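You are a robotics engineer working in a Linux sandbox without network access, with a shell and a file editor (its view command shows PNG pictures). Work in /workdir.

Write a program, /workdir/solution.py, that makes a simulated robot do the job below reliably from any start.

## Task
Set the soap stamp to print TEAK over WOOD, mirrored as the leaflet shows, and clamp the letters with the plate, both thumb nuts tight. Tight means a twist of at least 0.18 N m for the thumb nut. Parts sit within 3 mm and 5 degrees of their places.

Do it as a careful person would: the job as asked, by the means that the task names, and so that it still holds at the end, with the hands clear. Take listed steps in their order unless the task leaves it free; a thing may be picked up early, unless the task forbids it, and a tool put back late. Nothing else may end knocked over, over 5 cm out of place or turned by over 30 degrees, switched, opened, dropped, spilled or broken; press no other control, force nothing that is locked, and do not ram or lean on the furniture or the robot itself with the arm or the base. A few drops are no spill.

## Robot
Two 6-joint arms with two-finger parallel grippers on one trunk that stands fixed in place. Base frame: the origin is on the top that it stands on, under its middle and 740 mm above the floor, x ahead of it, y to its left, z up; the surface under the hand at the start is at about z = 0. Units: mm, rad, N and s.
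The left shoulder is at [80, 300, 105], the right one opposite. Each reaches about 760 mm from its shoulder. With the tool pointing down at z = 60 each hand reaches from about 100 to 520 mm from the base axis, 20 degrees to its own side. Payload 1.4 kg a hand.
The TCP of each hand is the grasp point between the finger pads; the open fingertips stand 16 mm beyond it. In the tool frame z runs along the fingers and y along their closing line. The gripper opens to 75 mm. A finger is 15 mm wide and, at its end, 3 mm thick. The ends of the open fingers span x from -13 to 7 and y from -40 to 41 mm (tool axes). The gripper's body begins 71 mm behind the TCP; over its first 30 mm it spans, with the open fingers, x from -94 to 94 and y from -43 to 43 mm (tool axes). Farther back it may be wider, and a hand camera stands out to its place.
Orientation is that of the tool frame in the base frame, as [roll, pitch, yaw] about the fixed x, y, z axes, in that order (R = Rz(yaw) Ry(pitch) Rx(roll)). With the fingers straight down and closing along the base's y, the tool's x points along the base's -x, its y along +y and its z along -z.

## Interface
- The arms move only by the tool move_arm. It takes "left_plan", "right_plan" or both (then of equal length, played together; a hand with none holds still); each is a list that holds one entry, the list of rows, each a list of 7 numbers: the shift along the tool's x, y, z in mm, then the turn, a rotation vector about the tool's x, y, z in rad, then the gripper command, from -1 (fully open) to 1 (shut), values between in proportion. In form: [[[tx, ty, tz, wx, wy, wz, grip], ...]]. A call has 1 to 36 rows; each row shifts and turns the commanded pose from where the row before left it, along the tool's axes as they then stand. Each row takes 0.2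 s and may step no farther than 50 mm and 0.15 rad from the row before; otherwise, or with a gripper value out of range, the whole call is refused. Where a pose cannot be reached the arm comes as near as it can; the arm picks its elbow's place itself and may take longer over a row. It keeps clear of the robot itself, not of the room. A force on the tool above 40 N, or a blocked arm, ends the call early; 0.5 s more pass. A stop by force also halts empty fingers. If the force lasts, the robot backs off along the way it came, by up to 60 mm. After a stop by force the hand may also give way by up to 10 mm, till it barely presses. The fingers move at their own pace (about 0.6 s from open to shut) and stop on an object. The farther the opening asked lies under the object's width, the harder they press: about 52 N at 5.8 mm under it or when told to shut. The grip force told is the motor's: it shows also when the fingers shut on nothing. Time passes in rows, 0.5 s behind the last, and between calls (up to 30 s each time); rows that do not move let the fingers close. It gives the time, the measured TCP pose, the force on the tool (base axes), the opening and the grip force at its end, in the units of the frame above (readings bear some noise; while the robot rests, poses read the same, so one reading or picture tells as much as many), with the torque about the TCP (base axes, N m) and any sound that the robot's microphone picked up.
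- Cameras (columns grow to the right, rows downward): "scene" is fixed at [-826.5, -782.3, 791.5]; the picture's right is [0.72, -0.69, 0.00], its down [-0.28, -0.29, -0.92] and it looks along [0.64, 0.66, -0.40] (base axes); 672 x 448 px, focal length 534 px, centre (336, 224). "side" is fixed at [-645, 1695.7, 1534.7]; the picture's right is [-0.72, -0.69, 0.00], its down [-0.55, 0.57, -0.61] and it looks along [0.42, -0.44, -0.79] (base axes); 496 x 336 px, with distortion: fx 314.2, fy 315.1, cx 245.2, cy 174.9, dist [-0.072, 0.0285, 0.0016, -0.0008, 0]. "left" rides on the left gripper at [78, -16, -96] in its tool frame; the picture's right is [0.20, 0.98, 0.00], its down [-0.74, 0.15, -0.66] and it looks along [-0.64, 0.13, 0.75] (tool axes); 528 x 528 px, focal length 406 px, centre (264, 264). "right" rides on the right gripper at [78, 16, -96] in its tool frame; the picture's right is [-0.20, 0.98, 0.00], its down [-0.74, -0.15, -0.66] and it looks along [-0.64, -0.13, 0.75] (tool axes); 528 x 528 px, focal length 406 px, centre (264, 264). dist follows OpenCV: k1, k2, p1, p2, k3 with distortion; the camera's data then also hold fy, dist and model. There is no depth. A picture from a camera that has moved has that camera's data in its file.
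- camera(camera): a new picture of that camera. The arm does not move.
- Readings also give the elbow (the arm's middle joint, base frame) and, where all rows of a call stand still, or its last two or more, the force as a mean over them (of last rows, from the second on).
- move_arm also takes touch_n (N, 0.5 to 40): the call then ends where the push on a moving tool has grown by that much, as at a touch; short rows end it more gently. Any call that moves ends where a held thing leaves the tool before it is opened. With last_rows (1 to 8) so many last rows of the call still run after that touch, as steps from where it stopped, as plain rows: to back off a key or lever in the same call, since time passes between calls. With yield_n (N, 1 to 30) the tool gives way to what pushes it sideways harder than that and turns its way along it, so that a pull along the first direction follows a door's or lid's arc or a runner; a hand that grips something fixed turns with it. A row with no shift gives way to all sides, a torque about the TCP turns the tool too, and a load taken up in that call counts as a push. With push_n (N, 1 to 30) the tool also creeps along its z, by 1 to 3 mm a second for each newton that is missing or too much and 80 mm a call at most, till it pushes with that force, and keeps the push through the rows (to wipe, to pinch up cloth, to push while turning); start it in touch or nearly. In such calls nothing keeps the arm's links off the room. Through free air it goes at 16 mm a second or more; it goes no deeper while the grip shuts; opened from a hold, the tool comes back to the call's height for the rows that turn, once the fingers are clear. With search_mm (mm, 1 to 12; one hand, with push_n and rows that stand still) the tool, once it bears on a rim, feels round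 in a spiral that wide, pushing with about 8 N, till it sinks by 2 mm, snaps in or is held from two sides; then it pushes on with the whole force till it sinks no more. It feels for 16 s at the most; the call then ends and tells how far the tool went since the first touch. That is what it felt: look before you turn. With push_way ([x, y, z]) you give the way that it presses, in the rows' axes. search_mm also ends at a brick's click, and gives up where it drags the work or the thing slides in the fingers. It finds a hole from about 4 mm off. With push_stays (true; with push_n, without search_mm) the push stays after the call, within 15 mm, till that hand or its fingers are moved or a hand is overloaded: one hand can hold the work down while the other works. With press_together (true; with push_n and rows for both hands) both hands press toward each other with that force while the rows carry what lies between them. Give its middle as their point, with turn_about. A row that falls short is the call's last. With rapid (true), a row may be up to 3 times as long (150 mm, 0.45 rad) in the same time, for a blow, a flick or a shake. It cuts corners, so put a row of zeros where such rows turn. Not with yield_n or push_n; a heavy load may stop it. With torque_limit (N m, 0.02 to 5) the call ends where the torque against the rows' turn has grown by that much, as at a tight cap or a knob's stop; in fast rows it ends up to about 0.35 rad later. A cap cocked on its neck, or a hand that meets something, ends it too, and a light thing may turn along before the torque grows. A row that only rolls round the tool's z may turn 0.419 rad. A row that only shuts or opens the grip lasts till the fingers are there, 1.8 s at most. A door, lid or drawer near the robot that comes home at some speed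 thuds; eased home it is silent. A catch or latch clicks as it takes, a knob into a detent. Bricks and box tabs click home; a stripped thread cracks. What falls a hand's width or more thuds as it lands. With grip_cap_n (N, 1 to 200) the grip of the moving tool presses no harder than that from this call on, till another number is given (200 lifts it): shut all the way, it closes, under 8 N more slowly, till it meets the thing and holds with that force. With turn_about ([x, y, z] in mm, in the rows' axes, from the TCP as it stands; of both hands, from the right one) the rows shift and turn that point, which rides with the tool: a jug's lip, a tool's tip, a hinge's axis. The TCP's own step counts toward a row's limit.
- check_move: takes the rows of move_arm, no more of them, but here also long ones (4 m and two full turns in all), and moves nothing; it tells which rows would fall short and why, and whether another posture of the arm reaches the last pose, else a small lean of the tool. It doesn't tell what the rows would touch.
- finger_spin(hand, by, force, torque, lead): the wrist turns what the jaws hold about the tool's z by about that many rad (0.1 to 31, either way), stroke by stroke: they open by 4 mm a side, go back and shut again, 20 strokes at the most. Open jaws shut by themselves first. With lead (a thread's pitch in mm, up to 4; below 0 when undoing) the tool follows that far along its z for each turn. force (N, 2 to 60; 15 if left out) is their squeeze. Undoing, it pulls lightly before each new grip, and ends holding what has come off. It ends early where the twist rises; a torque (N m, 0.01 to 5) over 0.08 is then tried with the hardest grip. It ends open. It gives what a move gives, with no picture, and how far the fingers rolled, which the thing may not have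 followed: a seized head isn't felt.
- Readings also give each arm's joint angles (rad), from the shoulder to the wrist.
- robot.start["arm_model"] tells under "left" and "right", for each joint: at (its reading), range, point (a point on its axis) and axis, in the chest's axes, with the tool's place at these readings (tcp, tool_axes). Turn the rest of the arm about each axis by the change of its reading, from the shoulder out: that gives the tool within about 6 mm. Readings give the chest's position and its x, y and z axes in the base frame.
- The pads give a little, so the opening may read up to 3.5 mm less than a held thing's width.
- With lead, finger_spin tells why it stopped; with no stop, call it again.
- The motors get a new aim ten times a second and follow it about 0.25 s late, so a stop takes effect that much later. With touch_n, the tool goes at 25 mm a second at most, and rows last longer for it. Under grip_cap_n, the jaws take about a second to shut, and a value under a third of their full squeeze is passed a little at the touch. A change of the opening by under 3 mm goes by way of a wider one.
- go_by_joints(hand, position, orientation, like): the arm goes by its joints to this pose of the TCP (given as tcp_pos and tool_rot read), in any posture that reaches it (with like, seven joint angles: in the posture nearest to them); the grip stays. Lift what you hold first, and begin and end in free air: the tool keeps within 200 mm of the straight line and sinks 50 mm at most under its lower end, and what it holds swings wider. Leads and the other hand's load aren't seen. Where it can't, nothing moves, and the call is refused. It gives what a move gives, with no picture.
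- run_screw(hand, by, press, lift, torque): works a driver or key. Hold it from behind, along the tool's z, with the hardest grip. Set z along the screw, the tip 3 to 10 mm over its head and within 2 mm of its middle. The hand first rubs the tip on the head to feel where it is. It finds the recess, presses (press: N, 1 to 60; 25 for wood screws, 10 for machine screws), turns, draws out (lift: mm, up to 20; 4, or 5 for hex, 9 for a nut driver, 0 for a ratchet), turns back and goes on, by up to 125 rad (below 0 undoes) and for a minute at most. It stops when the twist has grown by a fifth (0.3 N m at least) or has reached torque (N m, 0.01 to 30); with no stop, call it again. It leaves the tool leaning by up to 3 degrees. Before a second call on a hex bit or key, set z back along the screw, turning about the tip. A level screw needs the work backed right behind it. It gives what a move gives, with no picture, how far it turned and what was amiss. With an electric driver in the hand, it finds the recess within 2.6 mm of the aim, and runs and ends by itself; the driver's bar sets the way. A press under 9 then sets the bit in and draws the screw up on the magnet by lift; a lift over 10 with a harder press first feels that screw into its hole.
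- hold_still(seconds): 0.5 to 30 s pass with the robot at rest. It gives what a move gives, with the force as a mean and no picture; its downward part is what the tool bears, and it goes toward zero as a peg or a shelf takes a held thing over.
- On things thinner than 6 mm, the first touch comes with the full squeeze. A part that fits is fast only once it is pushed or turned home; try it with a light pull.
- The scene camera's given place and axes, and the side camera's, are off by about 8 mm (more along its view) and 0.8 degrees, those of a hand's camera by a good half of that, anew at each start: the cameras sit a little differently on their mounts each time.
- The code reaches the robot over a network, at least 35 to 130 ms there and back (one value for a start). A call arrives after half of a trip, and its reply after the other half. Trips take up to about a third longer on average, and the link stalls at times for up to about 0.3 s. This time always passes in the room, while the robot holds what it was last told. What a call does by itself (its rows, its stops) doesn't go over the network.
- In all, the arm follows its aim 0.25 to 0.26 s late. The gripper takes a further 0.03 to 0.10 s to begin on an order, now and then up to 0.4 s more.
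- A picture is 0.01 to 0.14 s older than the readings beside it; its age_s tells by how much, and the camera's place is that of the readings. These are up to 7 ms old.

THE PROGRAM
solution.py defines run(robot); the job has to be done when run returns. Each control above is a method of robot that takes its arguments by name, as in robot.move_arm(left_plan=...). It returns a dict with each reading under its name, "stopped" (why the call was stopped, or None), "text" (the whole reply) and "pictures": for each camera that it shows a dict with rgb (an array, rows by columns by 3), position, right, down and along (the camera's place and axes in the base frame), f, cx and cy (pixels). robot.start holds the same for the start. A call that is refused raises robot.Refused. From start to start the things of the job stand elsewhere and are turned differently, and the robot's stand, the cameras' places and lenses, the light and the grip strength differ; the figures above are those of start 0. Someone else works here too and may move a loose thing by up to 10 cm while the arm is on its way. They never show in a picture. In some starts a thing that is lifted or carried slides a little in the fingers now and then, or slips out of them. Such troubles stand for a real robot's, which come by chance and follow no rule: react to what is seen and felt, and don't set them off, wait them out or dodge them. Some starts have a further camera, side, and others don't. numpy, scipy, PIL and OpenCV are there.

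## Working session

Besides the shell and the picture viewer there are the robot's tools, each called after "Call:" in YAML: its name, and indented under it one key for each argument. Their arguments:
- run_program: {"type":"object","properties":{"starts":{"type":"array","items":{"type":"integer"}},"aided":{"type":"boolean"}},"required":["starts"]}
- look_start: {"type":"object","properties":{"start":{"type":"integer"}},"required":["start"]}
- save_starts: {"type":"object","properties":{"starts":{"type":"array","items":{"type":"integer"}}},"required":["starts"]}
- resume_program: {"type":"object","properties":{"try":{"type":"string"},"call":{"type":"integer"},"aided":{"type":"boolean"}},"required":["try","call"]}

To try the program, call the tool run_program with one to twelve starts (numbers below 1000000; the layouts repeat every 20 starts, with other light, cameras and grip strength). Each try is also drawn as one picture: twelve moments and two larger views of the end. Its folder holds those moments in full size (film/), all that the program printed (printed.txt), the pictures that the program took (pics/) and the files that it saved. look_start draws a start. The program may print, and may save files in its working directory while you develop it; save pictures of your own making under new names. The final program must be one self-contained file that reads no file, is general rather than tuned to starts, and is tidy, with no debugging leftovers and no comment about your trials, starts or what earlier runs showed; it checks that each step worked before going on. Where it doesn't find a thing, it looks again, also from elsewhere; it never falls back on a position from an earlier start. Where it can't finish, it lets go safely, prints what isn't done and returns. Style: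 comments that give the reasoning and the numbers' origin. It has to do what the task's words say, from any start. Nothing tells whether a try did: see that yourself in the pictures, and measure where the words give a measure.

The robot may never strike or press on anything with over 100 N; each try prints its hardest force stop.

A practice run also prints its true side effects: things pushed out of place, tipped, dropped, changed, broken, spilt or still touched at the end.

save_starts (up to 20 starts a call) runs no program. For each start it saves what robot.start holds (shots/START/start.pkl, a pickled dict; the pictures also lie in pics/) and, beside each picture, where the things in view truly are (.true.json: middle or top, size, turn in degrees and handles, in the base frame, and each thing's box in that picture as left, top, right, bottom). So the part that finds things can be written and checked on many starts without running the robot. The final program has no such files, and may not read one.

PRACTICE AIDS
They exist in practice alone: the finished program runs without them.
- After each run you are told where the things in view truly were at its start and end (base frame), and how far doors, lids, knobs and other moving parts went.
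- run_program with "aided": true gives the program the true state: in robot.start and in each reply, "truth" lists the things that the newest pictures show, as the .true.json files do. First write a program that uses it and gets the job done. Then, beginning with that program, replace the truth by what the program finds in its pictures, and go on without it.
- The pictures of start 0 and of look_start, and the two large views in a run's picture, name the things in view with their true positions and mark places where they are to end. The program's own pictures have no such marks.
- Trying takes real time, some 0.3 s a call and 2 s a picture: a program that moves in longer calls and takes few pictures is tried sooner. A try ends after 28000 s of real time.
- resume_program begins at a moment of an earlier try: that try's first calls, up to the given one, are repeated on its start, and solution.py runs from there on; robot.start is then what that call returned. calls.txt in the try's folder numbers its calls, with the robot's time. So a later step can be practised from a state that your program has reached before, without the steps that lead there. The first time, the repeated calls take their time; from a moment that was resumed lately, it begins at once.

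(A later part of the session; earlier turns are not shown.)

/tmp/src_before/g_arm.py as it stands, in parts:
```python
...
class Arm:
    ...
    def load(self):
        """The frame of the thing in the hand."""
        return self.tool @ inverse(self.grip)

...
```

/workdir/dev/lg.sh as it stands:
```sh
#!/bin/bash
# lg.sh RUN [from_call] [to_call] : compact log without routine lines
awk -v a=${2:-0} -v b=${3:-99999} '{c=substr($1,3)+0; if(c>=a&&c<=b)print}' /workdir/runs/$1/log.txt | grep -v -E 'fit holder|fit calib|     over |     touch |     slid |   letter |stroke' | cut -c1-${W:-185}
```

View /workdir/pics/m1.png

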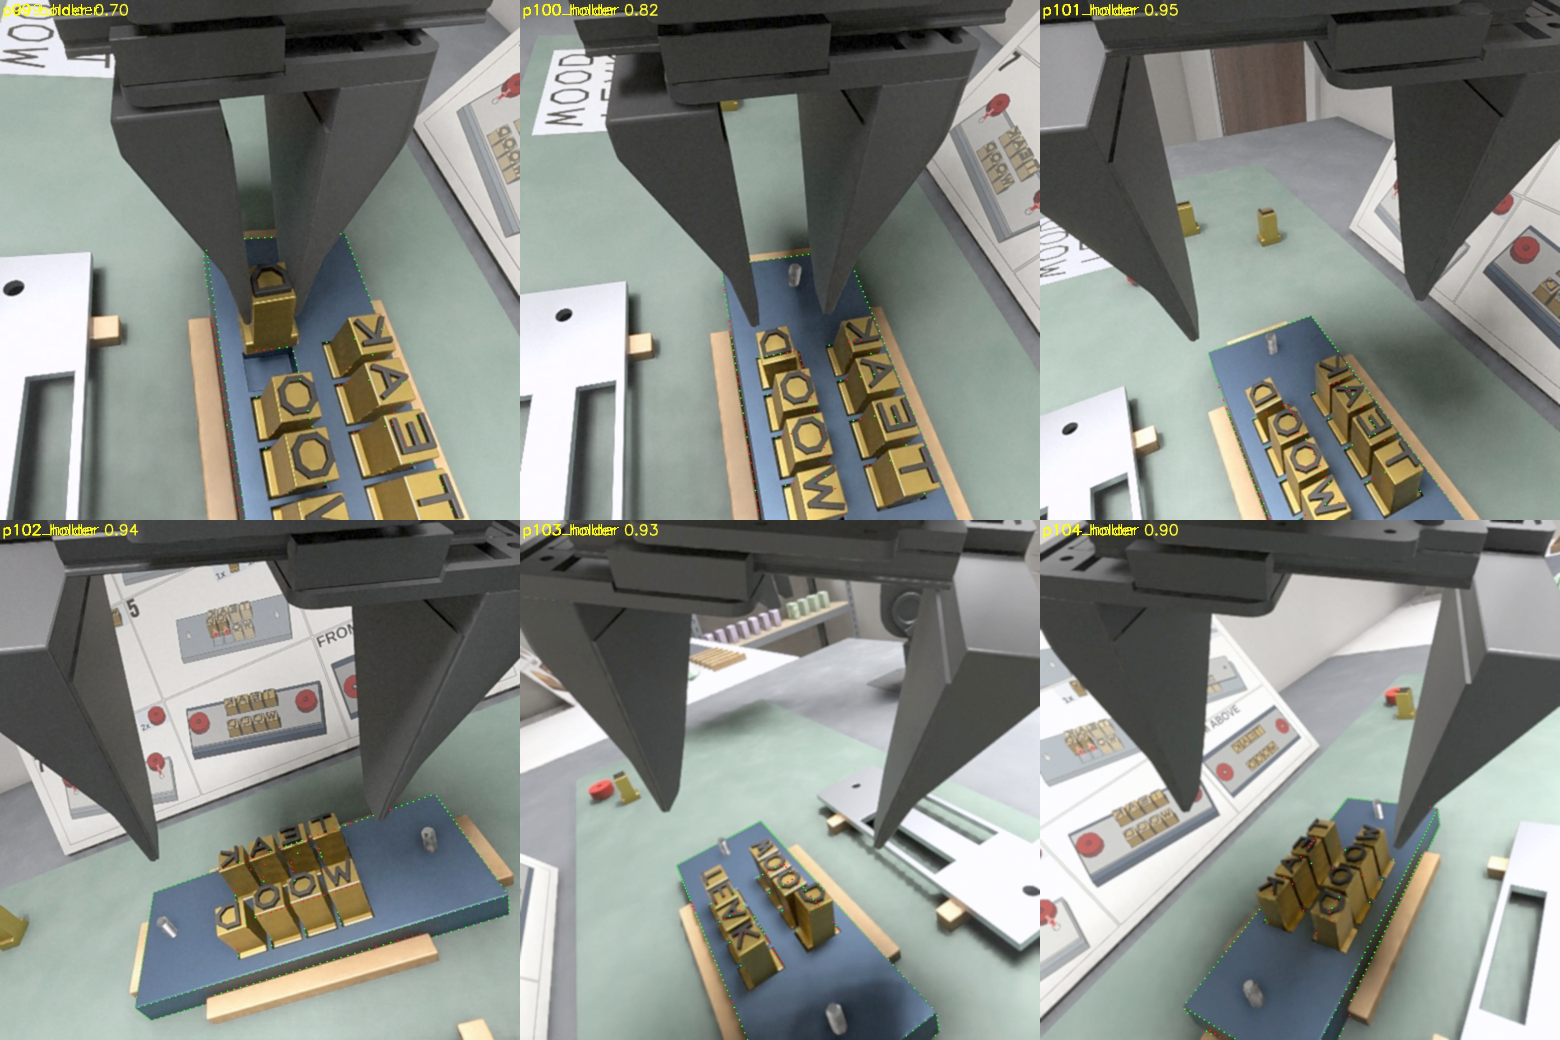

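```bash
cd /workdir; dev/lg.sh 020_start58 44 98 | grep -v "^.c[0-9]* p[0-9]* t[0-9]*.   brass" | cut -c1-170; sed -n '352,358p' runs/020_start54/calls.txt | cut -c1-250; python3 - <<'E'
import pickle
L,M=pickle.load(open('/workdir/runs/020_start58/meta.pkl','rb'))
print([m['pic'] for m in M[:40] if any(t['name']=='thumb nut' and t['centre'][0]<250 for t in m['now'])])
E
```

```text
[c48 p24 t88] calib rms 0.82 [399.43  66.33] -90.95 [-0.4  0.8 -0.1  0.9  1.2  0.7  1.3 -0.7 -0.5 -0.1 -0.6 -0. ] [ 0.6  0.6  0.2 -1.8 -0.1 -1.7 -1.3  0.7  2.1  0.3 -0.2 
[c48 p24 t88]   steel None 0.00 w0.0 [284.  68.  22.] yaw -91 tilt 0 | true  pl d=[ 0.  -0.  -0.5] yaw -90.0 tilt 0
[c48 p24 t88]   red None 0.00 w2.1 [ 354. -252.   17.] yaw 2 tilt 0 | true nut d=[-0.1 -1.1 -0.1] yaw -175.0 tilt 0
[c48 p24 t88]   red None 0.00 w2.3 [222. -72.  13.] yaw -3 tilt 0 | true nut d=[ 0.4  0.5 -4.4] yaw 52.0 tilt 0
[c48 p24 t88] STATE survey at call 48
[c58 p28 t126] PLAN brass T 0.25 w3.8 [ 195. -149.    4.] yaw -109 tilt 90 | true  t  d=[ 1.4 -3.4 -4.1] yaw 162.0 tilt 90
[c58 p28 t126]      right relay 28.0 [0. 0. 0.] grip [16.6  0.  25.3] z [-0.99  0.    0.1 ] joints [ 45.   3. 127.  54.  87.  13.] cpu 22
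[c60 p29 t132]   take T 0.25 w3.6 [0.14 2.26 0.59] [-0.87  0.    0.  ] | true  t  d=[-0.4 -1.5 -3.9] yaw 162.0 tilt 90
[c62 p30 t135]   take T 0.25 w3.9 [1.19 1.91 0.07] [-1.29  0.    0.  ] | true  t  d=[ 0.1 -1.5 -2.9] yaw 162.0 tilt 90
[c64 p30 t138]   grip w 13.2 miss [-0.62 -0.07  0.58] [-0.09 -0.04  0.14] f [-0.9 -1.6  2.3]
[c66 p31 t139]   fit hold 1.00 13 [ 1.    0.01 -1.9 ] [ 0.19 -0.84  0.12]
[c68 p32 t143]   fit hold 1.00 13 [-0.06 -0.    0.06] [0.12 0.11 0.08]
[c69 p32 t146]   down at [306. -54.  29.] dz 1.77 f [ 0.1 -0.8  3.7]
[c78 p34 t164] PLAN brass T 0.26 w3.7 [310. -47.  15.] yaw 78 tilt 90 | true  t  d=[-0.3 -2.9 -2.3] yaw -118.0 tilt 90
[c78 p34 t164]      right relay 28.0 [0. 0. 0.] grip [14.5  0.  31.5] z [-0.88  0.   -0.47] joints [ 43.   5. 124.  23.  80. -15.] cpu 25
[c81 p35 t173]   take T 0.84 w4.1 [ 1.93  1.21 -3.51] [ 0.33 -0.   -0.  ] | true  t  d=[ 0.5  0.7 -0.3] yaw -118.0 tilt 90
[c83 p36 t175]   take T 1.36 w4.0 [ 0.18  0.61 -5.58] [ 0.97 -0.   -0.  ] | true  t  d=[ 2.2  2.1 -2.1] yaw -118.0 tilt 90
[c85 p36 t178]   grip w 13.2 miss [0.59 0.34 0.25] [ 0.08 -0.14  0.12] f [-0.2 -0.6  1.7]
[c87 p37 t180]   fit hold 0.81 17 [ 1.54 -0.76 -1.41] [ 0.42 -0.65  0.17]
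[c89 p38 t186]   fit hold 0.95 19 [0.01 0.14 0.05] [-0.17  0.52 -0.15]
[c90 p38 t189]   down at [316. -60.  42.] dz -0.06 f [-1.3  0.7  0.3]
[c93 p38 t193] PLAN brass T 1.36 w2.0 [320. -56.  26.] yaw 165 tilt 0 | true  t  d=[-0.5 -1.7  0.4] yaw 166.0 tilt 0
[c93 p38 t193]      left direct 28.0 [0. 0. 0.] grip [-0.  -3.  35.7] z [ 0.    0.14 -0.99] joints [ 55.  41.  65.  69.  84. -47.] cpu 26
[c96 p39 t206]   take T 2.91 w5.2 [-0.54 -1.47  1.53] [ 0.   -0.   -0.53] | true  t  d=[ 0.4 -0.4  1.9] yaw 166.0 tilt 0
[c98 p40 t209]   take T 3.83 w6.3 [-0.67 -1.86  1.52] [ 0.   -0.    0.47] | true  t  d=[ 0.6 -0.1  1.9] yaw 166.0 tilt 0
352 713.0 s move_arm
353 719.2 s move_arm
354 720.1 s move_arm
355 721.1 s move_arm
356 722.4 s move_arm
357 724.0 s move_arm
358 724.0 s camera
[1, 2, 3, 4, 5, 6, 7, 8, 9, 10, 11, 12, 13, 14, 15, 16, 17, 18, 19, 20, 21, 22, 23, 24, 25, 26, 27, 28, 29, 30, 31, 32, 33, 34, 35, 36, 37, 38, 39, 40]
```

```bash
cd /workdir; for x in 54:170 56:192 59:222 51:86 51:100 53:71 57:110 59:121 56:144 51:292; do s=${x%:*}; c=${x#*:}; echo "== $x"; awk -v b=$c '{c=substr($1,3)+0; if(c<=b)print}' runs/020_start$s/log.txt | grep -v "fit h" | tail -5 | cut -c1-165; done
```

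```text
== 54:170
[c162 p55 t308]   grip w 13.1 miss [1.04 0.3  1.78] [ 0.19 -0.17  0.18] f [-0.1 -1.   2.5]
[c168 p57 t320]     over [1.78 3.31 4.46] f [ 0.01 -0.4  -0.2 ]
[c169 p57 t322]     touch [ 2.72  4.62 -2.55] f [1.49 1.2  6.4 ]
[c170 p57 t325]     slid [ 1.16  0.32 -3.6 ] f [2.85 2.36 0.5 ]
[c170 p57 t325] SETBACK that pose is out of reach
== 56:192
[c190 p64 t368]     over [3.62 5.8  5.48] f [-2.59 -1.9  -0.62]
[c191 p64 t370]     touch [ 2.03  4.09 -2.61] f [1.99 2.62 7.63]
[c192 p64 t373]   LAG left [ 5.57 -3.65  1.6 ] [-0.96 -0.82  0.23] [ 2.5 -4.9  3.1]
[c192 p64 t373]     slid [ 0.71  2.58 -2.23] f [4.89 2.48 3.13]
[c192 p64 t373] SETBACK that pose is out of reach
== 59:222
[c215 p73 t464]   grip w 12.9 miss [-0.47 -0.35 -1.17] [-0.07 -0.14  0.06] f [-1.4  0.9  0.6]
[c220 p75 t472]     over [1.91 3.87 2.48] f [ 0.39  2.5  -0.32]
[c221 p75 t474]     touch [ 3.66  3.07 -3.96] f [0.11 0.13 3.1 ]
[c222 p75 t476]     slid [-0.92 -0.28 -4.31] f [ 0.11 -3.31 -0.67]
[c222 p75 t476] SETBACK that pose is out of reach
== 51:86
[c84 p34 t174]   take E 2.94 w5.7 [-0.06 -0.76 -1.53] [0.   0.   1.87] | true  e  d=[ 0.1 -1.1 -0.4] yaw 63.0 tilt 0
[c86 p35 t176]   take E 3.09 w6.1 [-0.22 -0.29 -0.55] [0.  0.  4.5] | true  e  d=[-0.4 -1.   0.6] yaw 63.0 tilt 0
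[c86 p35 t176] SETBACK that pose is out of reach
[c86 p35 t176] PLAN brass E 3.09 w6.1 [307. -48.  27.] yaw 66 tilt 0 | true  e  d=[-0.4 -1.   0.6] yaw 63.0 tilt 0
[c86 p35 t176]      left direct 28.0 [0. 0. 0.] grip [-0.   0.  36.1] z [ 0.14 -0.   -0.99] joints [ 63.  49.  54.  79.  98. -50.] cpu 27
== 51:100
[c92 p37 t188]   grip w 13.0 miss [0.14 0.58 1.36] [-0.11  0.03  0.02] f [-1.2  2.4 -0.1]
[c98 p39 t202]     over [2.43 3.39 4.78] f [-0.92 -0.88 -0.3 ]
[c99 p39 t203]     touch [ 3.05  4.2  -2.15] f [-1.36  1.58  6.71]
[c100 p39 t206]     slid [-0.57 -0.51 -2.19] f [ 1.45 -2.82 -1.32]
[c100 p39 t206] SETBACK that pose is out of reach
== 53:71
[c69 p30 t141]   take E 1.30 w3.8 [ 2.62 -3.24  3.5 ] [0.   0.   2.18] | true  e  d=[-0.5  0.8  4.4] yaw -174.0 tilt 0
[c71 p31 t143]   take E 1.51 w5.7 [-3.42 -5.43 -0.88] [0.   0.   3.07] | true  e  d=[5.4 3.3 0. ] yaw -174.0 tilt 0
[c71 p31 t143] SETBACK there is no free way
[c71 p31 t143] PLAN brass E 1.51 w5.7 [408. 121.  26.] yaw -175 tilt 0 | true  e  d=[5.4 3.3 0. ] yaw -174.0 tilt 0
[c71 p31 t143]      left relay 28.0 [0. 0. 0.] grip [-0.  -1.5 36. ] z [ 0.  0. -1.] joints [ 30.  34.  78.  67.  87. -51.] cpu 21
== 57:110
[c106 p40 t204] PLAN brass A 2.93 w3.2 [231. -25.  20.] yaw -170 tilt 0 | true  a  d=[ 2.6 -5.  -6.3] yaw -172.0 tilt 0
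[c106 p40 t204]      left direct 28.0 [0. 0. 0.] grip [-0.   0.  36.1] z [ 0.14 -0.   -0.99] joints [53. 31. 87. 67. 82. 60.] cpu 26
[c110 p42 t210] SETBACK it is not where it was
[c110 p42 t210] PLAN brass A 4.45 w3.9 [229. -20.  22.] yaw -170 tilt 0 | true  a  d=[ 0.8 -0.3 -4.3] yaw -172.0 tilt 0
[c110 p42 t210]      left direct 28.0 [0. 0. 0.] grip [-3.   0.  35.7] z [ 0.14  0.   -0.99] joints [  65.   22.   96.   64.   81. -108.] cpu 27
== 59:121
[c115 p46 t263] PLAN brass None 0.00 w1.7 [ 320. -113.   23.] yaw 18 tilt 96 | true  t  d=[ 1.3 -2.6  5.7] yaw 29.0 tilt 90
[c115 p46 t263]      right relay 28.0 [0. 0. 0.] grip [ 0.  10.  29.9] z [-0.   -0.83 -0.56] joints [  8.  22. 118.  48.  50.  76.] cpu 39
[c121 p48 t281] SETBACK it is not where it was
[c121 p48 t281] PLAN brass None 0.00 w3.5 [ 318. -112.   14.] yaw 122 tilt 90 | true  t  d=[-0.3 -1.8 -3.4] yaw 29.0 tilt 90
[c121 p48 t281]      right relay 28.0 [0. 0. 0.] grip [-14.5   0.   31.5] z [ 0.88 -0.   -0.47] joints [ 37.  -3. 131.  22.  94.   9.] cpu 41
== 56:144
[c141 p50 t275]      right relay 28.0 [0. 0. 0.] grip [14.5  0.  31.5] z [-0.88  0.   -0.47] joints [ 79.  31.  87.  66. 119. 104.] cpu 29
[c144 p51 t286]   take W 0.08 w2.8 [ 1.27 -1.93 -1.52] [ -0.     2.04 179.99] | true  w  d=[ 0.2 -1.4 -0.9] yaw -24.0 tilt 90
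[c144 p51 t286] SETBACK it lies otherwise than it seemed to
[c144 p51 t286] PLAN brass W 0.08 w2.8 [185.  64.   7.] yaw 36 tilt 90 | true  w  d=[ 0.2 -1.4 -0.9] yaw -24.0 tilt 90
[c144 p51 t286]      right relay 28.0 [0. 0. 0.] grip [-14.5   0.   31.5] z [ 0.88 -0.   -0.47] joints [ 79.  31.  87.  67. 119. 105.] cpu 30
== 51:292
[c291 p92 t585]   LAG right [-2.3   4.81  6.74] [ 0.87 -0.46 -0.15] [-1.3 -0.6  0.9]
[c292 p92 t587]   LAG right [ 1.9  -2.59 -5.08] [-0.63  0.3  -0.29] [-1.6 -1.7 -0.3]
[c292 p92 t587] SETBACK the fingers did not close on it
[c292 p92 t587] PLAN brass D 0.07 w4.9 [426. -97.  18.] yaw 30 tilt 96 | true  o  d=[-1.1 -0.5 -0.2] yaw -152.0 tilt 97
[c292 p92 t587]      right relay 28.0 [0. 0. 0.] grip [ -0.  -13.   23.5] z [ 0.    0.88 -0.47] joints [ 37.  38.  76.  71. 124.  98.] cpu 48
```

```bash
cd /workdir && wc -l src/* && cat build.sh && cat src/b_shapes.py
```

```text
    89 src/a_math.py
   150 src/b_shapes.py
   254 src/c_vision.py
    45 src/d_kin.py
   223 src/e_finding.py
   267 src/f_bench.py
   240 src/g_arm.py
   229 src/h_plan.py
   342 src/i_job.py
   377 src/j_steps.py
  2216 total
#!/bin/bash
# ./build.sh dev|final
cd /workdir
if [ "$1" = final ]; then cat src/[a-z]_*.py | grep -v '#DBG' > solution.py; else cat src/[a-z]_*.py dev/hook.py $2 > solution.py; fi
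python3 -c "
import time;t=time.time()
import solution;print('built',round(time.time()-t,1),'s')"
# ----------------------------------------------------------------------------------------------
# The parts. All sizes were measured in hand-camera pictures.
# The holder's frame lies in the middle of its top face: x to the reader's right, y towards the
# leaflet. A block's frame lies in the middle of its sole, y towards the top of its letter. The
# frames of the plate and of a nut lie in the middle of the underside.
# ----------------------------------------------------------------------------------------------

BOARD_TOP, BOARD_SIZE, BOARD_Y = 9.0, (850.0, 300.0), -30.0
HOLDER_TOP, HOLDER_SIZE = 24.2, (184.0, 72.0, 15.2)
POCKET_SIZE, POCKET_DEPTH, PITCH, ROW_Y = (15.8, 20.8), 7.0, 18.0, 17.0
STUD_X, STUD_TOP = 74.0, 15.0
BODY, BODY_TOP, FOOT, FOOT_TOP, LETTER_SIZE, LETTER_TOP = 15.0, 32.0, 20.0, 7.0, 12.0, 34.5
ROUNDING = 0.6          # by so much their rounded edges make blocks and plate look slimmer
PLATE_SIZE, WINDOW_SIZE, HOLE = (180.0, 58.0, 5.0), (71.8, 16.6), 7.3
PLATE_SEAT = 1.0        # the plate lies on the blocks' feet
RESTS_X, RESTS_Y, RESTS_TOP = 54.0, -115.0, 19.0
NUT_RADIUS, NUT_HEIGHT, COLLAR_RADIUS, COLLAR_HEIGHT, BORE = 14.0, 16.0, 8.0, 5.0, 6.0
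FLAT, NUT_WIDTH = 30 * DEG, 27.0        # a nut's wheel has twelve flats
NUT_OPENING = 36.0      # the fingers pass round the wheel, and clear of the letters
TIGHT = 0.35            # N m: twice what is asked, since torques are only reckoned from the motors
THREAD = 1.0            # mm a turn: the studs are M6
NUT_TURNS = 6 * 2 * np.pi               # a nut slips 3 mm onto its stud, and is then 6 mm over the plate
LEAFLET_Y, LEAFLET_WIDTH, LEAFLET_HEIGHT, LEAFLET_LEAN = 138.0, 420.0, 265.0, 28 * DEG
WALL_Y = 335.0

# Mirrored, each word runs from right to left, and the first word lies in the far row. This is
# also the order of the leaflet's steps.
SLOTS = [(letter, (1.5 - place) * PITCH, row * ROW_Y)
         for word, row in (("TEAK", 1), ("WOOD", -1)) for place, letter in enumerate(word)]

OUTLINE, RIM = range(2)             # kinds of edge: convex, or round an opening


def rectangle(x, y, width, depth):
    return [(x + i * width / 2, y + j * depth / 2) for i, j in ((-1, -1), (1, -1), (1, 1), (-1, 1))]


def polygon(x, y, radius, corners):
    angles = np.arange(corners) * 2 * np.pi / corners
    return np.c_[x + radius * np.cos(angles), y + radius * np.sin(angles)]


def prism_corners(outline, low, high):
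    return np.array([(*corner, z) for z in (low, high) for corner in outline])


class Shape:
    """A part made of upright prisms, with points along its edges for matching it to pictures.

    Extras are further prisms of it, whose own edges don't show clearly.
    """

    def __init__(self, colour, prisms, openings=(), step=2.0, extras=()):
        self.colour = colour
        self.solids = [prism_corners(*prism) for prism in prisms]
        self.bulk = self.solids + [prism_corners(*prism) for prism in extras]
        self.planes = [np.unique(ConvexHull(solid).equations.round(5), axis=0) for solid in self.bulk]
        self.corners = np.vstack(self.bulk)
        self.middle = (self.corners.min(0) + self.corners.max(0)) / 2
        # It rests on those faces of its hull over which its middle lies.
        hull = np.unique(ConvexHull(self.corners).equations.round(5), axis=0)
        feet = self.middle - hull[:, :3] * (hull @ np.r_[self.middle, 1])[:, None]
        self.ups = -hull[(feet @ hull[:, :3].T + hull[:, 3] < 0.01).all(1), :3]
        rows = []
        for outline, low, high in prisms:
            rows += self._ring(outline, high, Z, OUTLINE, step) + self._ring(outline, low, -Z, OUTLINE, step)
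            normals = self._normals(outline)
            for i, corner in enumerate(outline):
                rows += self._line((*corner, low), (*corner, high), normals[i - 1], normals[i], OUTLINE, step)
        for outline, z in openings:
            rows += self._ring(outline, z, Z, RIM, step)
        self.edges = np.array(rows)
        # Where one prism stands on another, the edges between them are no part of the outline.
        below = self.edges[:, :3] + 0.2 * self.edges[:, 6:9] - 0.2 * self.edges[:, 9:12]
        self.edges = self.edges[~self.contains(below) | (self.edges[:, 12] == RIM)]

    @staticmethod
    def _normals(outline):
        along = unit(np.roll(outline, -1, 0) - np.array(outline))
        return np.c_[along[:, 1], -along[:, 0], np.zeros(len(along))]

    def _ring(self, outline, z, face, kind, step):
        walls = self._normals(outline) * (-1 if kind == RIM else 1)
        return [row for i, wall in enumerate(walls) for row in self._line(
            (*outline[i], z), (*outline[(i + 1) % len(walls)], z), face, wall, kind, step)]

    @staticmethod
    def _line(start, end, face, other_face, kind, step):
        """Rows of point, direction, the normals of both faces and kind; none right at a corner."""
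        start, end = np.array(start, float), np.array(end, float)
        length = norm(end - start)
        count, spare = max(1, round(length / step)), min(0.6, 0.2 * length)
        places = spare + (np.arange(count) + 0.5) / count * (length - 2 * spare)
        return [np.r_[start + unit(end - start) * place, unit(end - start), face, other_face, kind]
                for place in places]

    def levelled(self, frame, within=np.inf):
        """The frame turned to the nearest way of resting, unless that moves a corner by more than so many mm."""
        axis = np.cross(frame[:3, :3] @ self.ups[(self.ups @ frame[2, :3]).argmax()], Z)
        level = turn_about(apply(frame, self.middle), unit(axis) * np.arcsin(norm(axis))) @ frame
        return level if np.abs(apply(level, self.corners) - apply(frame, self.corners)).max() < within else frame

    def leans(self, frame):
        return (self.ups @ frame[2, :3]).max() < np.cos(DEG)

    def contains(self, points):
        return np.any([(points @ p[:, :3].T + p[:, 3] < 0).all(1) for p in self.planes], axis=0)

    def meets(self, eye, points, beyond=False):
        """Whether the rays from the eye enter the part before these points (or at all)."""
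        hit = np.zeros(len(points), bool)
        for planes in self.planes:
            start = planes[:, :3] @ eye + planes[:, 3] + 0.05
            rate = (points - eye) @ planes[:, :3].T
            crossing = -start / np.where(np.abs(rate) < 1e-9, 1e-9, rate)
            enters = np.where(rate < 0, crossing, 0).max(1)
            leaves = np.where(rate >= 0, crossing, np.inf).min(1)
            hit |= (enters < leaves) & (beyond | (enters < 0.997))
        return hit


def holder_shape():
    length, depth, height = HOLDER_SIZE
    shape = Shape("blue", [(rectangle(0, 0, length, depth), -height, 0)],
                  [(rectangle(x, y, *POCKET_SIZE), 0) for _, x, y in SLOTS], step=3.5)
    # Wooden stops hide the middle of each side up to 8.5 mm under the top face.
    edges = shape.edges
    behind_stop = (edges[:, 8] < -0.5) & ((np.abs(edges[:, 0]) < 54) | (np.abs(edges[:, 1]) < 23))
    edges[behind_stop, :3] += 0.5 * edges[behind_stop, 9:12] + (height - 8.5) * Z
    return shape


def plate_shape():
    length, depth, height = PLATE_SIZE
    openings = [(outline, height) for side in (-1, 1) for outline in (
        rectangle(0, side * ROW_Y, *WINDOW_SIZE), polygon(side * STUD_X, 0, HOLE / 2, 12))]
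    return Shape("steel", [(rectangle(0, 0, length - ROUNDING, depth - ROUNDING), 0, height)], openings, step=3.0)


HOLDER = holder_shape()
PLATE = plate_shape()
BLOCK = Shape("brass", [(rectangle(0, 0, BODY - ROUNDING, FOOT - ROUNDING), 0.2, FOOT_TOP),
                        (rectangle(0, 0, BODY - ROUNDING, BODY - ROUNDING), FOOT_TOP, BODY_TOP)], step=1.6,
              extras=[(rectangle(0, 0, LETTER_SIZE, LETTER_SIZE), BODY_TOP + 0.2, LETTER_TOP)])
# A nut is a red wheel on a steel collar, which the wheel hides from above.
NUT = Shape("red", [(polygon(0, 0, NUT_RADIUS, 12), COLLAR_HEIGHT, NUT_HEIGHT)],
            [(polygon(0, 0, BORE / 2, 12), NUT_HEIGHT)], step=2.4,
            extras=[(polygon(0, 0, COLLAR_RADIUS, 8), 0, COLLAR_HEIGHT - 0.2)])
```

```bash
cd /workdir && cat src/e_finding.py
```

```text
# ----------------------------------------------------------------------------------------------
# Finding the parts in pictures
# ----------------------------------------------------------------------------------------------

# Halfway between the hue of each material and that of the nearest other one (wood, or the board).
HUE_LIMIT = {"blue": 0.09, "steel": -0.045, "brass": 0.09, "red": 0.2}

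# The raised letters as they read on the blocks, that is mirrored: strokes 1.8 mm wide. N, I and L
# lie on the board as well and must not be mistaken for the others.
STROKES = {
    "T": [[(-5.5, 5.5), (5.5, 5.5)], [(0, 5.5), (0, -5.5)]],
    "E": [[(-5, 5.5), (4.3, 5.5), (4.3, -5.5), (-5, -5.5)], [(4.3, 0), (-3, 0)]],
    "A": [[(-5.3, -5.5), (0, 5.5), (5.3, -5.5)], [(-3, -1.4), (3, -1.4)]],
    "K": [[(4.2, 5.5), (4.2, -5.5)], [(-4.5, 5.5), (3.8, 0), (-4.5, -5.5)]],
    "W": [[(-5.7, 5.5), (-3, -5.5), (0, 2), (3, -5.5), (5.7, 5.5)]],
    "O": [[(-2.3, 5.4), (2.3, 5.4), (5.3, 2.3), (5.3, -2.3), (2.3, -5.4), (-2.3, -5.4), (-5.3, -2.3),
           (-5.3, 2.3), (-2.3, 5.4)]],
    "D": [[(4.2, 5.5), (4.2, -5.5), (-1, -5.5), (-5.2, -2.3), (-5.2, 2.3), (-1, 5.5), (4.2, 5.5)]],
    "N": [[(-4.6, 5.5), (-4.6, -5.5), (4.6, 5.5), (4.6, -5.5)]],
    "I": [[(0, 5.5), (0, -5.5)]],
    "L": [[(3.7, 5.5), (3.7, -5.5), (-4.3, -5.5)]]}
LETTERS = "".join(STROKES)
# A letter counts as read where its votes lead by this much. One good view gives an O a lead of
# about 0.4 over a D, and the other letters over 1.
SURE = 0.4


def resting_turns(*families):
    return [[turn(yaw * DEG * Z) @ turn(np.array(tip) * DEG) for yaw in yaws] for tip, yaws in families]


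# A block stands, lies on a flat side, or lies on its foot's flange with the head lower; its ends are
# much alike in silhouette, so each way round is tried. A nut lies flat, leans, or stands on its rim.
RESTING = {
    BLOCK: resting_turns(((0, 0, 0), range(0, 180, 15)), *itertools.product(
        ((0, 90, 0), (96, 0, 0)), (range(0, 180, 15), range(180, 360, 15)))),
    NUT: resting_turns(((0, 0, 0), [0]), *[((tip, 0, 0), range(0, 360, 30)) for tip in (20, 40, 60)],
                       ((90, 0, 0), range(0, 180, 20)))}


def evidence_of(shot, colour, view):
    """1 where a pixel has that colour, -1 where it hasn't, 0 where it is covered or washed out."""
    return np.float32(np.clip((shot.channel(colour) - HUE_LIMIT[colour]) / 0.03, glare(shot.rgb) - 1, 1) * view)


def search_flat(shots, shape, height, middle, extent):
    """Likely frames, best first, of the holder or the plate with its top face at that height."""
    cell = 3.0
    steps = np.arange(-extent - 120, extent + 120, cell)
    grid = np.stack([*np.meshgrid(middle[0] + steps, middle[1] + steps), np.full((len(steps),) * 2, height)], -1)
    total = np.zeros(grid.shape[:2], np.float32)
    for shot in shots:
        pixels = np.float32(shot.pixel_of(grid))
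        near = np.linalg.norm(grid - shot.camera[:3, 3], axis=-1) < 520
        total += near * cv2.remap(evidence_of(shot, shape.colour, shot.open_view()), pixels[..., 0], pixels[..., 1],
                                  cv2.INTER_LINEAR)
    total = np.clip(total, -1, 1)
    kernel_grid = np.stack(np.meshgrid(*[np.arange(-40, 41) * cell] * 2), -1)
    half, top = shape.corners.max(0)[:2], shape.corners[:, 2].max()
    found = []
    for yaw in np.arange(0, 180, 4) * DEG:
        outside = (np.abs(kernel_grid @ turn(yaw * Z)[:2, :2]) - half).max(-1)
        kernel = np.float32(np.where(outside < 0, 1, -0.7 * (outside > 3) * (outside < 18)))
        _, score, _, (column, row) = cv2.minMaxLoc(cv2.matchTemplate(total, kernel, cv2.TM_CCORR))
        found.append((score / (outside < 0).sum(), lying_flat(*grid[row + 40, column + 40] - top * Z, yaw)))
    return sorted(found, key=lambda entry: -entry[0])


def read_letter(shot, frame, view):
    """How well each letter, at each quarter turn, matches the block's top face (correlation)."""
    ray = unit(inverse(frame)[:3, 3] - BODY_TOP * Z)
    steps = np.arange(-32, 33) / 4
    face = np.stack([*np.meshgrid(steps, steps), np.full((len(steps),) * 2, BODY_TOP)], -1)
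    pixels = np.float32(shot.project(frame, face))
    inner = slice(6, -6)
    scores = np.zeros((len(LETTERS), 4))
    if ray[2] < 0.3 or shot.look_up(view, pixels[inner, inner].reshape(-1, 2)).mean() < 0.97:
        return scores
    seen = cv2.remap(shot.rgb[..., :2].sum(2), pixels[..., 0], pixels[..., 1], cv2.INTER_LINEAR)
    seen = np.log(np.minimum(seen, np.float32(np.percentile(seen[inner, inner], 85))) + 20)     # without glints
    # A raised stroke hides a strip of the face behind it, and a far one is blurred.
    hidden = -ray[:2] / ray[2] * (LETTER_TOP - 0.3 - BODY_TOP)
    blur = 4 * frame[2, 3] / shot.focal * 0.9
    for (index, letter), quarter in itertools.product(enumerate(LETTERS), range(4)):
        drawn = np.full(seen.shape, 255, np.uint8)
        for stroke, share in itertools.product(STROKES[letter], np.linspace(0, 1, 2 + int(norm(hidden)))):
            corners = np.array(stroke) @ turn(quarter * np.pi / 2 * Z)[:2, :2].T + share * hidden
            cv2.polylines(drawn, [np.int32((corners * 4 + 32) * 16)], False, 0, 6, shift=4)
        drawn = cv2.GaussianBlur(np.float32(drawn), (0, 0), blur)[inner, inner]
        scores[index, quarter] = cv2.matchTemplate(seen, drawn, cv2.TM_CCOEFF_NORMED).max()
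    return np.clip(scores, 0, 0.95)


class Sighting:
    """A part as one picture shows it. Its frame is in the base frame."""

    def __init__(self, shot, shape, fit, view):
        # A tilt that is within the error of a fit is taken for such an error.
        self.shape, self.share, self.frame = shape, fit.share, shape.levelled(shot.camera @ fit.frame, 2.2)
        self.middle = apply(self.frame, shape.middle)
        self.distance = norm(self.middle - shot.camera[:3, 3])
        self.in_view = shot.look_up(view, shot.project(fit.frame, shape.edges[:, :3])).mean()
        self.votes, self.merit = np.zeros((len(LETTERS), 4)), fit.share
        if shape is BLOCK:
            scores = read_letter(shot, fit.frame, view)
            # Log-likelihoods. Far, slanting and badly fitted faces are misread, so they count less.
            steepness = unit(inverse(fit.frame)[:3, 3] - BODY_TOP * Z)[2]
            self.votes = -np.log(1 - scores ** 2) * (
                ramp(steepness, 0.35, 0.7) * ramp(self.distance, 420, 270) * ramp(fit.share, 0.35, 0.7))
            # A letter's top points along the foot, which is plain to see on a lying block.
            self.votes[:, 1::2] *= self.frame[2, 2] > 0.9
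            crosswise = scores[:, 1::2].max() > max(0.6, scores[:, ::2].max() + 0.08)
            self.merit += 0.25 * max(0, scores[:, ::2].max() - 0.5) - 0.3 * crosswise
        self.worth = (max(self.merit, 0) * self.in_view) ** 2 / self.distance


def sight(shot, shape, frame, view, leaning=False):
    """Fits a part near this frame. Unless it leans on something, its height and tilt are known better than its place."""
    height, tilt = (4, 0.2) if leaning or shape.leans(frame) else (2.5, 0.03)
    sightings = []
    # The flanges hardly show in a silhouette, so a standing block is tried both ways.
    for guess in [frame] + [spun(frame, np.pi / 2)] * int(shape is BLOCK and frame[2, 2] > 0.9):
        to_base = np.kron(np.eye(2), guess[:3, :3])
        trust = to_base.T @ weights(5, 5, height, tilt, tilt, 0.15) @ to_base
        guess = shot.seen_from_here(guess)
        fit = fit_shape(shot, shape, guess, trust, 8 if guess[2, 3] > 200 else 14, view, restarts=2 + 4 * (frame[2, 2] < 0.9))
        sightings.append(Sighting(shot, shape, fit, view))
    best = max(sightings, key=lambda sighting: sighting.merit)
    best.votes[:, ::2] += 3 * (best.share - min(s.share for s in sightings)) * ramp(best.distance, 420, 270)
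    return best


def find_plate(shot, view, expected):
    """The plate, at an expected frame or wherever else the picture shows it; None if it doesn't."""
    def guesses():
        yield from ((frame, 0.06) for frame in expected)
        # It lies low, on its rests or on the board, or else askew on the letters.
        for height, tilt in ((RESTS_TOP, 0.06), (45, 0.2)):
            score, frame = search_flat([shot], PLATE, height, shot.point_at(shot.centre + (0, -100), height), 200)[0]
            if score > 0.2:
                yield frame, tilt

    for frame, tilt in guesses():
        trust = weights(8, 8, 80 * tilt, tilt, 0.7 * tilt, 0.06)
        fit = fit_shape(shot, PLATE, shot.seen_from_here(frame), trust, 25, view, restarts=8)
        dbg("fit", "plate", shot, PLATE, fit, shot.seen_from_here(frame))  #DBG
        if fit.share > 0.6 and fit.matched > 40:
            return Sighting(shot, PLATE, fit, view)
    return None


def silhouette_matches(shot, shape, evidence, pixel, ground_at):
    """For each way of resting, the frame whose silhouette covers most of the colour near this pixel."""
    # Near an edge, the part may be on the one level or on the other.
    grounds = {ground_at(shot.point_at(pixel, height)) for height in (4, 20, 36)}
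    scale = min(1.0, 1.2 * apply(inverse(shot.camera), shot.point_at(pixel, max(grounds) + 12))[2] / shot.focal)
    to_patch = np.c_[scale * np.eye(2), 60 - scale * pixel]
    patch = cv2.warpAffine(evidence, to_patch, (120, 120))
    if shape is BLOCK:      # the dark letter is a part of it
        patch = cv2.morphologyEx(patch, cv2.MORPH_CLOSE, np.ones((5, 5), np.uint8))
    else:                   # only the dark bore tells which way a nut leans
        red = np.log(cv2.warpAffine(shot.rgb[..., 0], to_patch, (120, 120), borderValue=255) + 10)
        square = np.ones((11, 11), np.uint8)
        inside = cv2.erode(cv2.morphologyEx(patch, cv2.MORPH_CLOSE, square), square) > 0
        patch[inside & (cv2.morphologyEx(red, cv2.MORPH_BLACKHAT, square) > 0.4)] = -1
    results = []
    for ground, family in itertools.product(grounds, RESTING[shape]):
        tried = []
        for rotation in family:
            height = ground - ((shape.corners - shape.middle) @ rotation[2]).min()
            frame = pose(shot.point_at(pixel, height) - rotation @ shape.middle, rotation)
            drawn = np.zeros((76, 76), np.float32)
            parts = [(solid, 1) for solid in shape.solids]
            facing = unit(apply(inverse(frame), shot.camera[:3, 3]))[2]
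            if facing > 0.3 and shape is NUT:
                parts.append((shape.edges[shape.edges[:, 12] == RIM, :3], -2))
            elif facing > 0.3:      # seen from aside, a block's face is too dark to show its hue
                parts.append((shape.solids[1][4:], 0.2 + 0.8 * ramp(facing * rotation[2, 2], 0.7, 0.9)))
            for solid, value in parts:
                corners = (shot.project(shot.seen_from_here(frame), solid) - pixel) * scale + 38
                cv2.fillConvexPoly(drawn, cv2.convexHull(np.int32(corners * 16)), value, shift=4)
            _, score, _, place = cv2.minMaxLoc(cv2.matchTemplate(patch, drawn, cv2.TM_CCORR))
            moved = shot.point_at(pixel + (np.array(place) - 22) / scale, height) - shot.point_at(pixel, height)
            tried.append((score, score / max(np.abs(drawn).sum(), 1), shifted(frame, moved)))
        results.append(max(tried, key=lambda entry: entry[0]))
    return sorted(results, key=lambda entry: -entry[0])


def likeliest(shot, shape, view, matches):
    """The best sighting from these matches, if any. Most parts stand, and few lean on something."""
    best, best_odds = None, 0
    for leaning, (score, filled, frame) in itertools.product((False, True), matches):
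        if filled < 0.25 or score < 0.8 * matches[0][0] or leaning and (frame[2, 2] > 0.98 or best and best.share > 0.7):
            continue
        sighting = sight(shot, shape, frame, view, leaning)
        odds = score / matches[0][0] + sighting.merit + 0.1 * (sighting.frame[2, 2] > 0.98) - 0.15 * leaning
        if sighting.share > 0.35 and odds > best_odds:
            best, best_odds = sighting, odds
    return best


def find_parts(shot, shape, view, ground_at):
    """All blocks, or all nuts, that the picture shows within 420 mm.

    From under 30 degrees above the ground, a standing block can't be told from one that lies farther off.
    """
    evidence = evidence_of(shot, shape.colour, view)
    sightings = []
    for _ in range(14):
        depth = cv2.distanceTransform(np.uint8(cv2.GaussianBlur(evidence, (0, 0), 1) > 0.3), cv2.DIST_L2, 3)
        _, radius, _, pixel = cv2.minMaxLoc(depth)
        if radius < 3:
            break
        pixel = np.array(pixel, float)
        distance = norm(shot.point_at(pixel, BOARD_TOP + 12) - shot.camera[:3, 3])
        done = cv2.circle(shot.blank(), tuple(pixel.astype(int)), int(radius + 3), 1, -1)
        if distance < min(420, 2 * (shot.camera[2, 3] - BOARD_TOP - 12)) and radius * distance / shot.focal > 2.5:
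            sighting = likeliest(shot, shape, view, silhouette_matches(shot, shape, evidence, pixel, ground_at))
            if sighting is not None:
                sightings.append(sighting)
                done |= shot.cover([(shot.seen_from_here(sighting.frame), shape)], 5)
        evidence[done > 0] = np.minimum(evidence[done > 0], 0)
    return sightings
```

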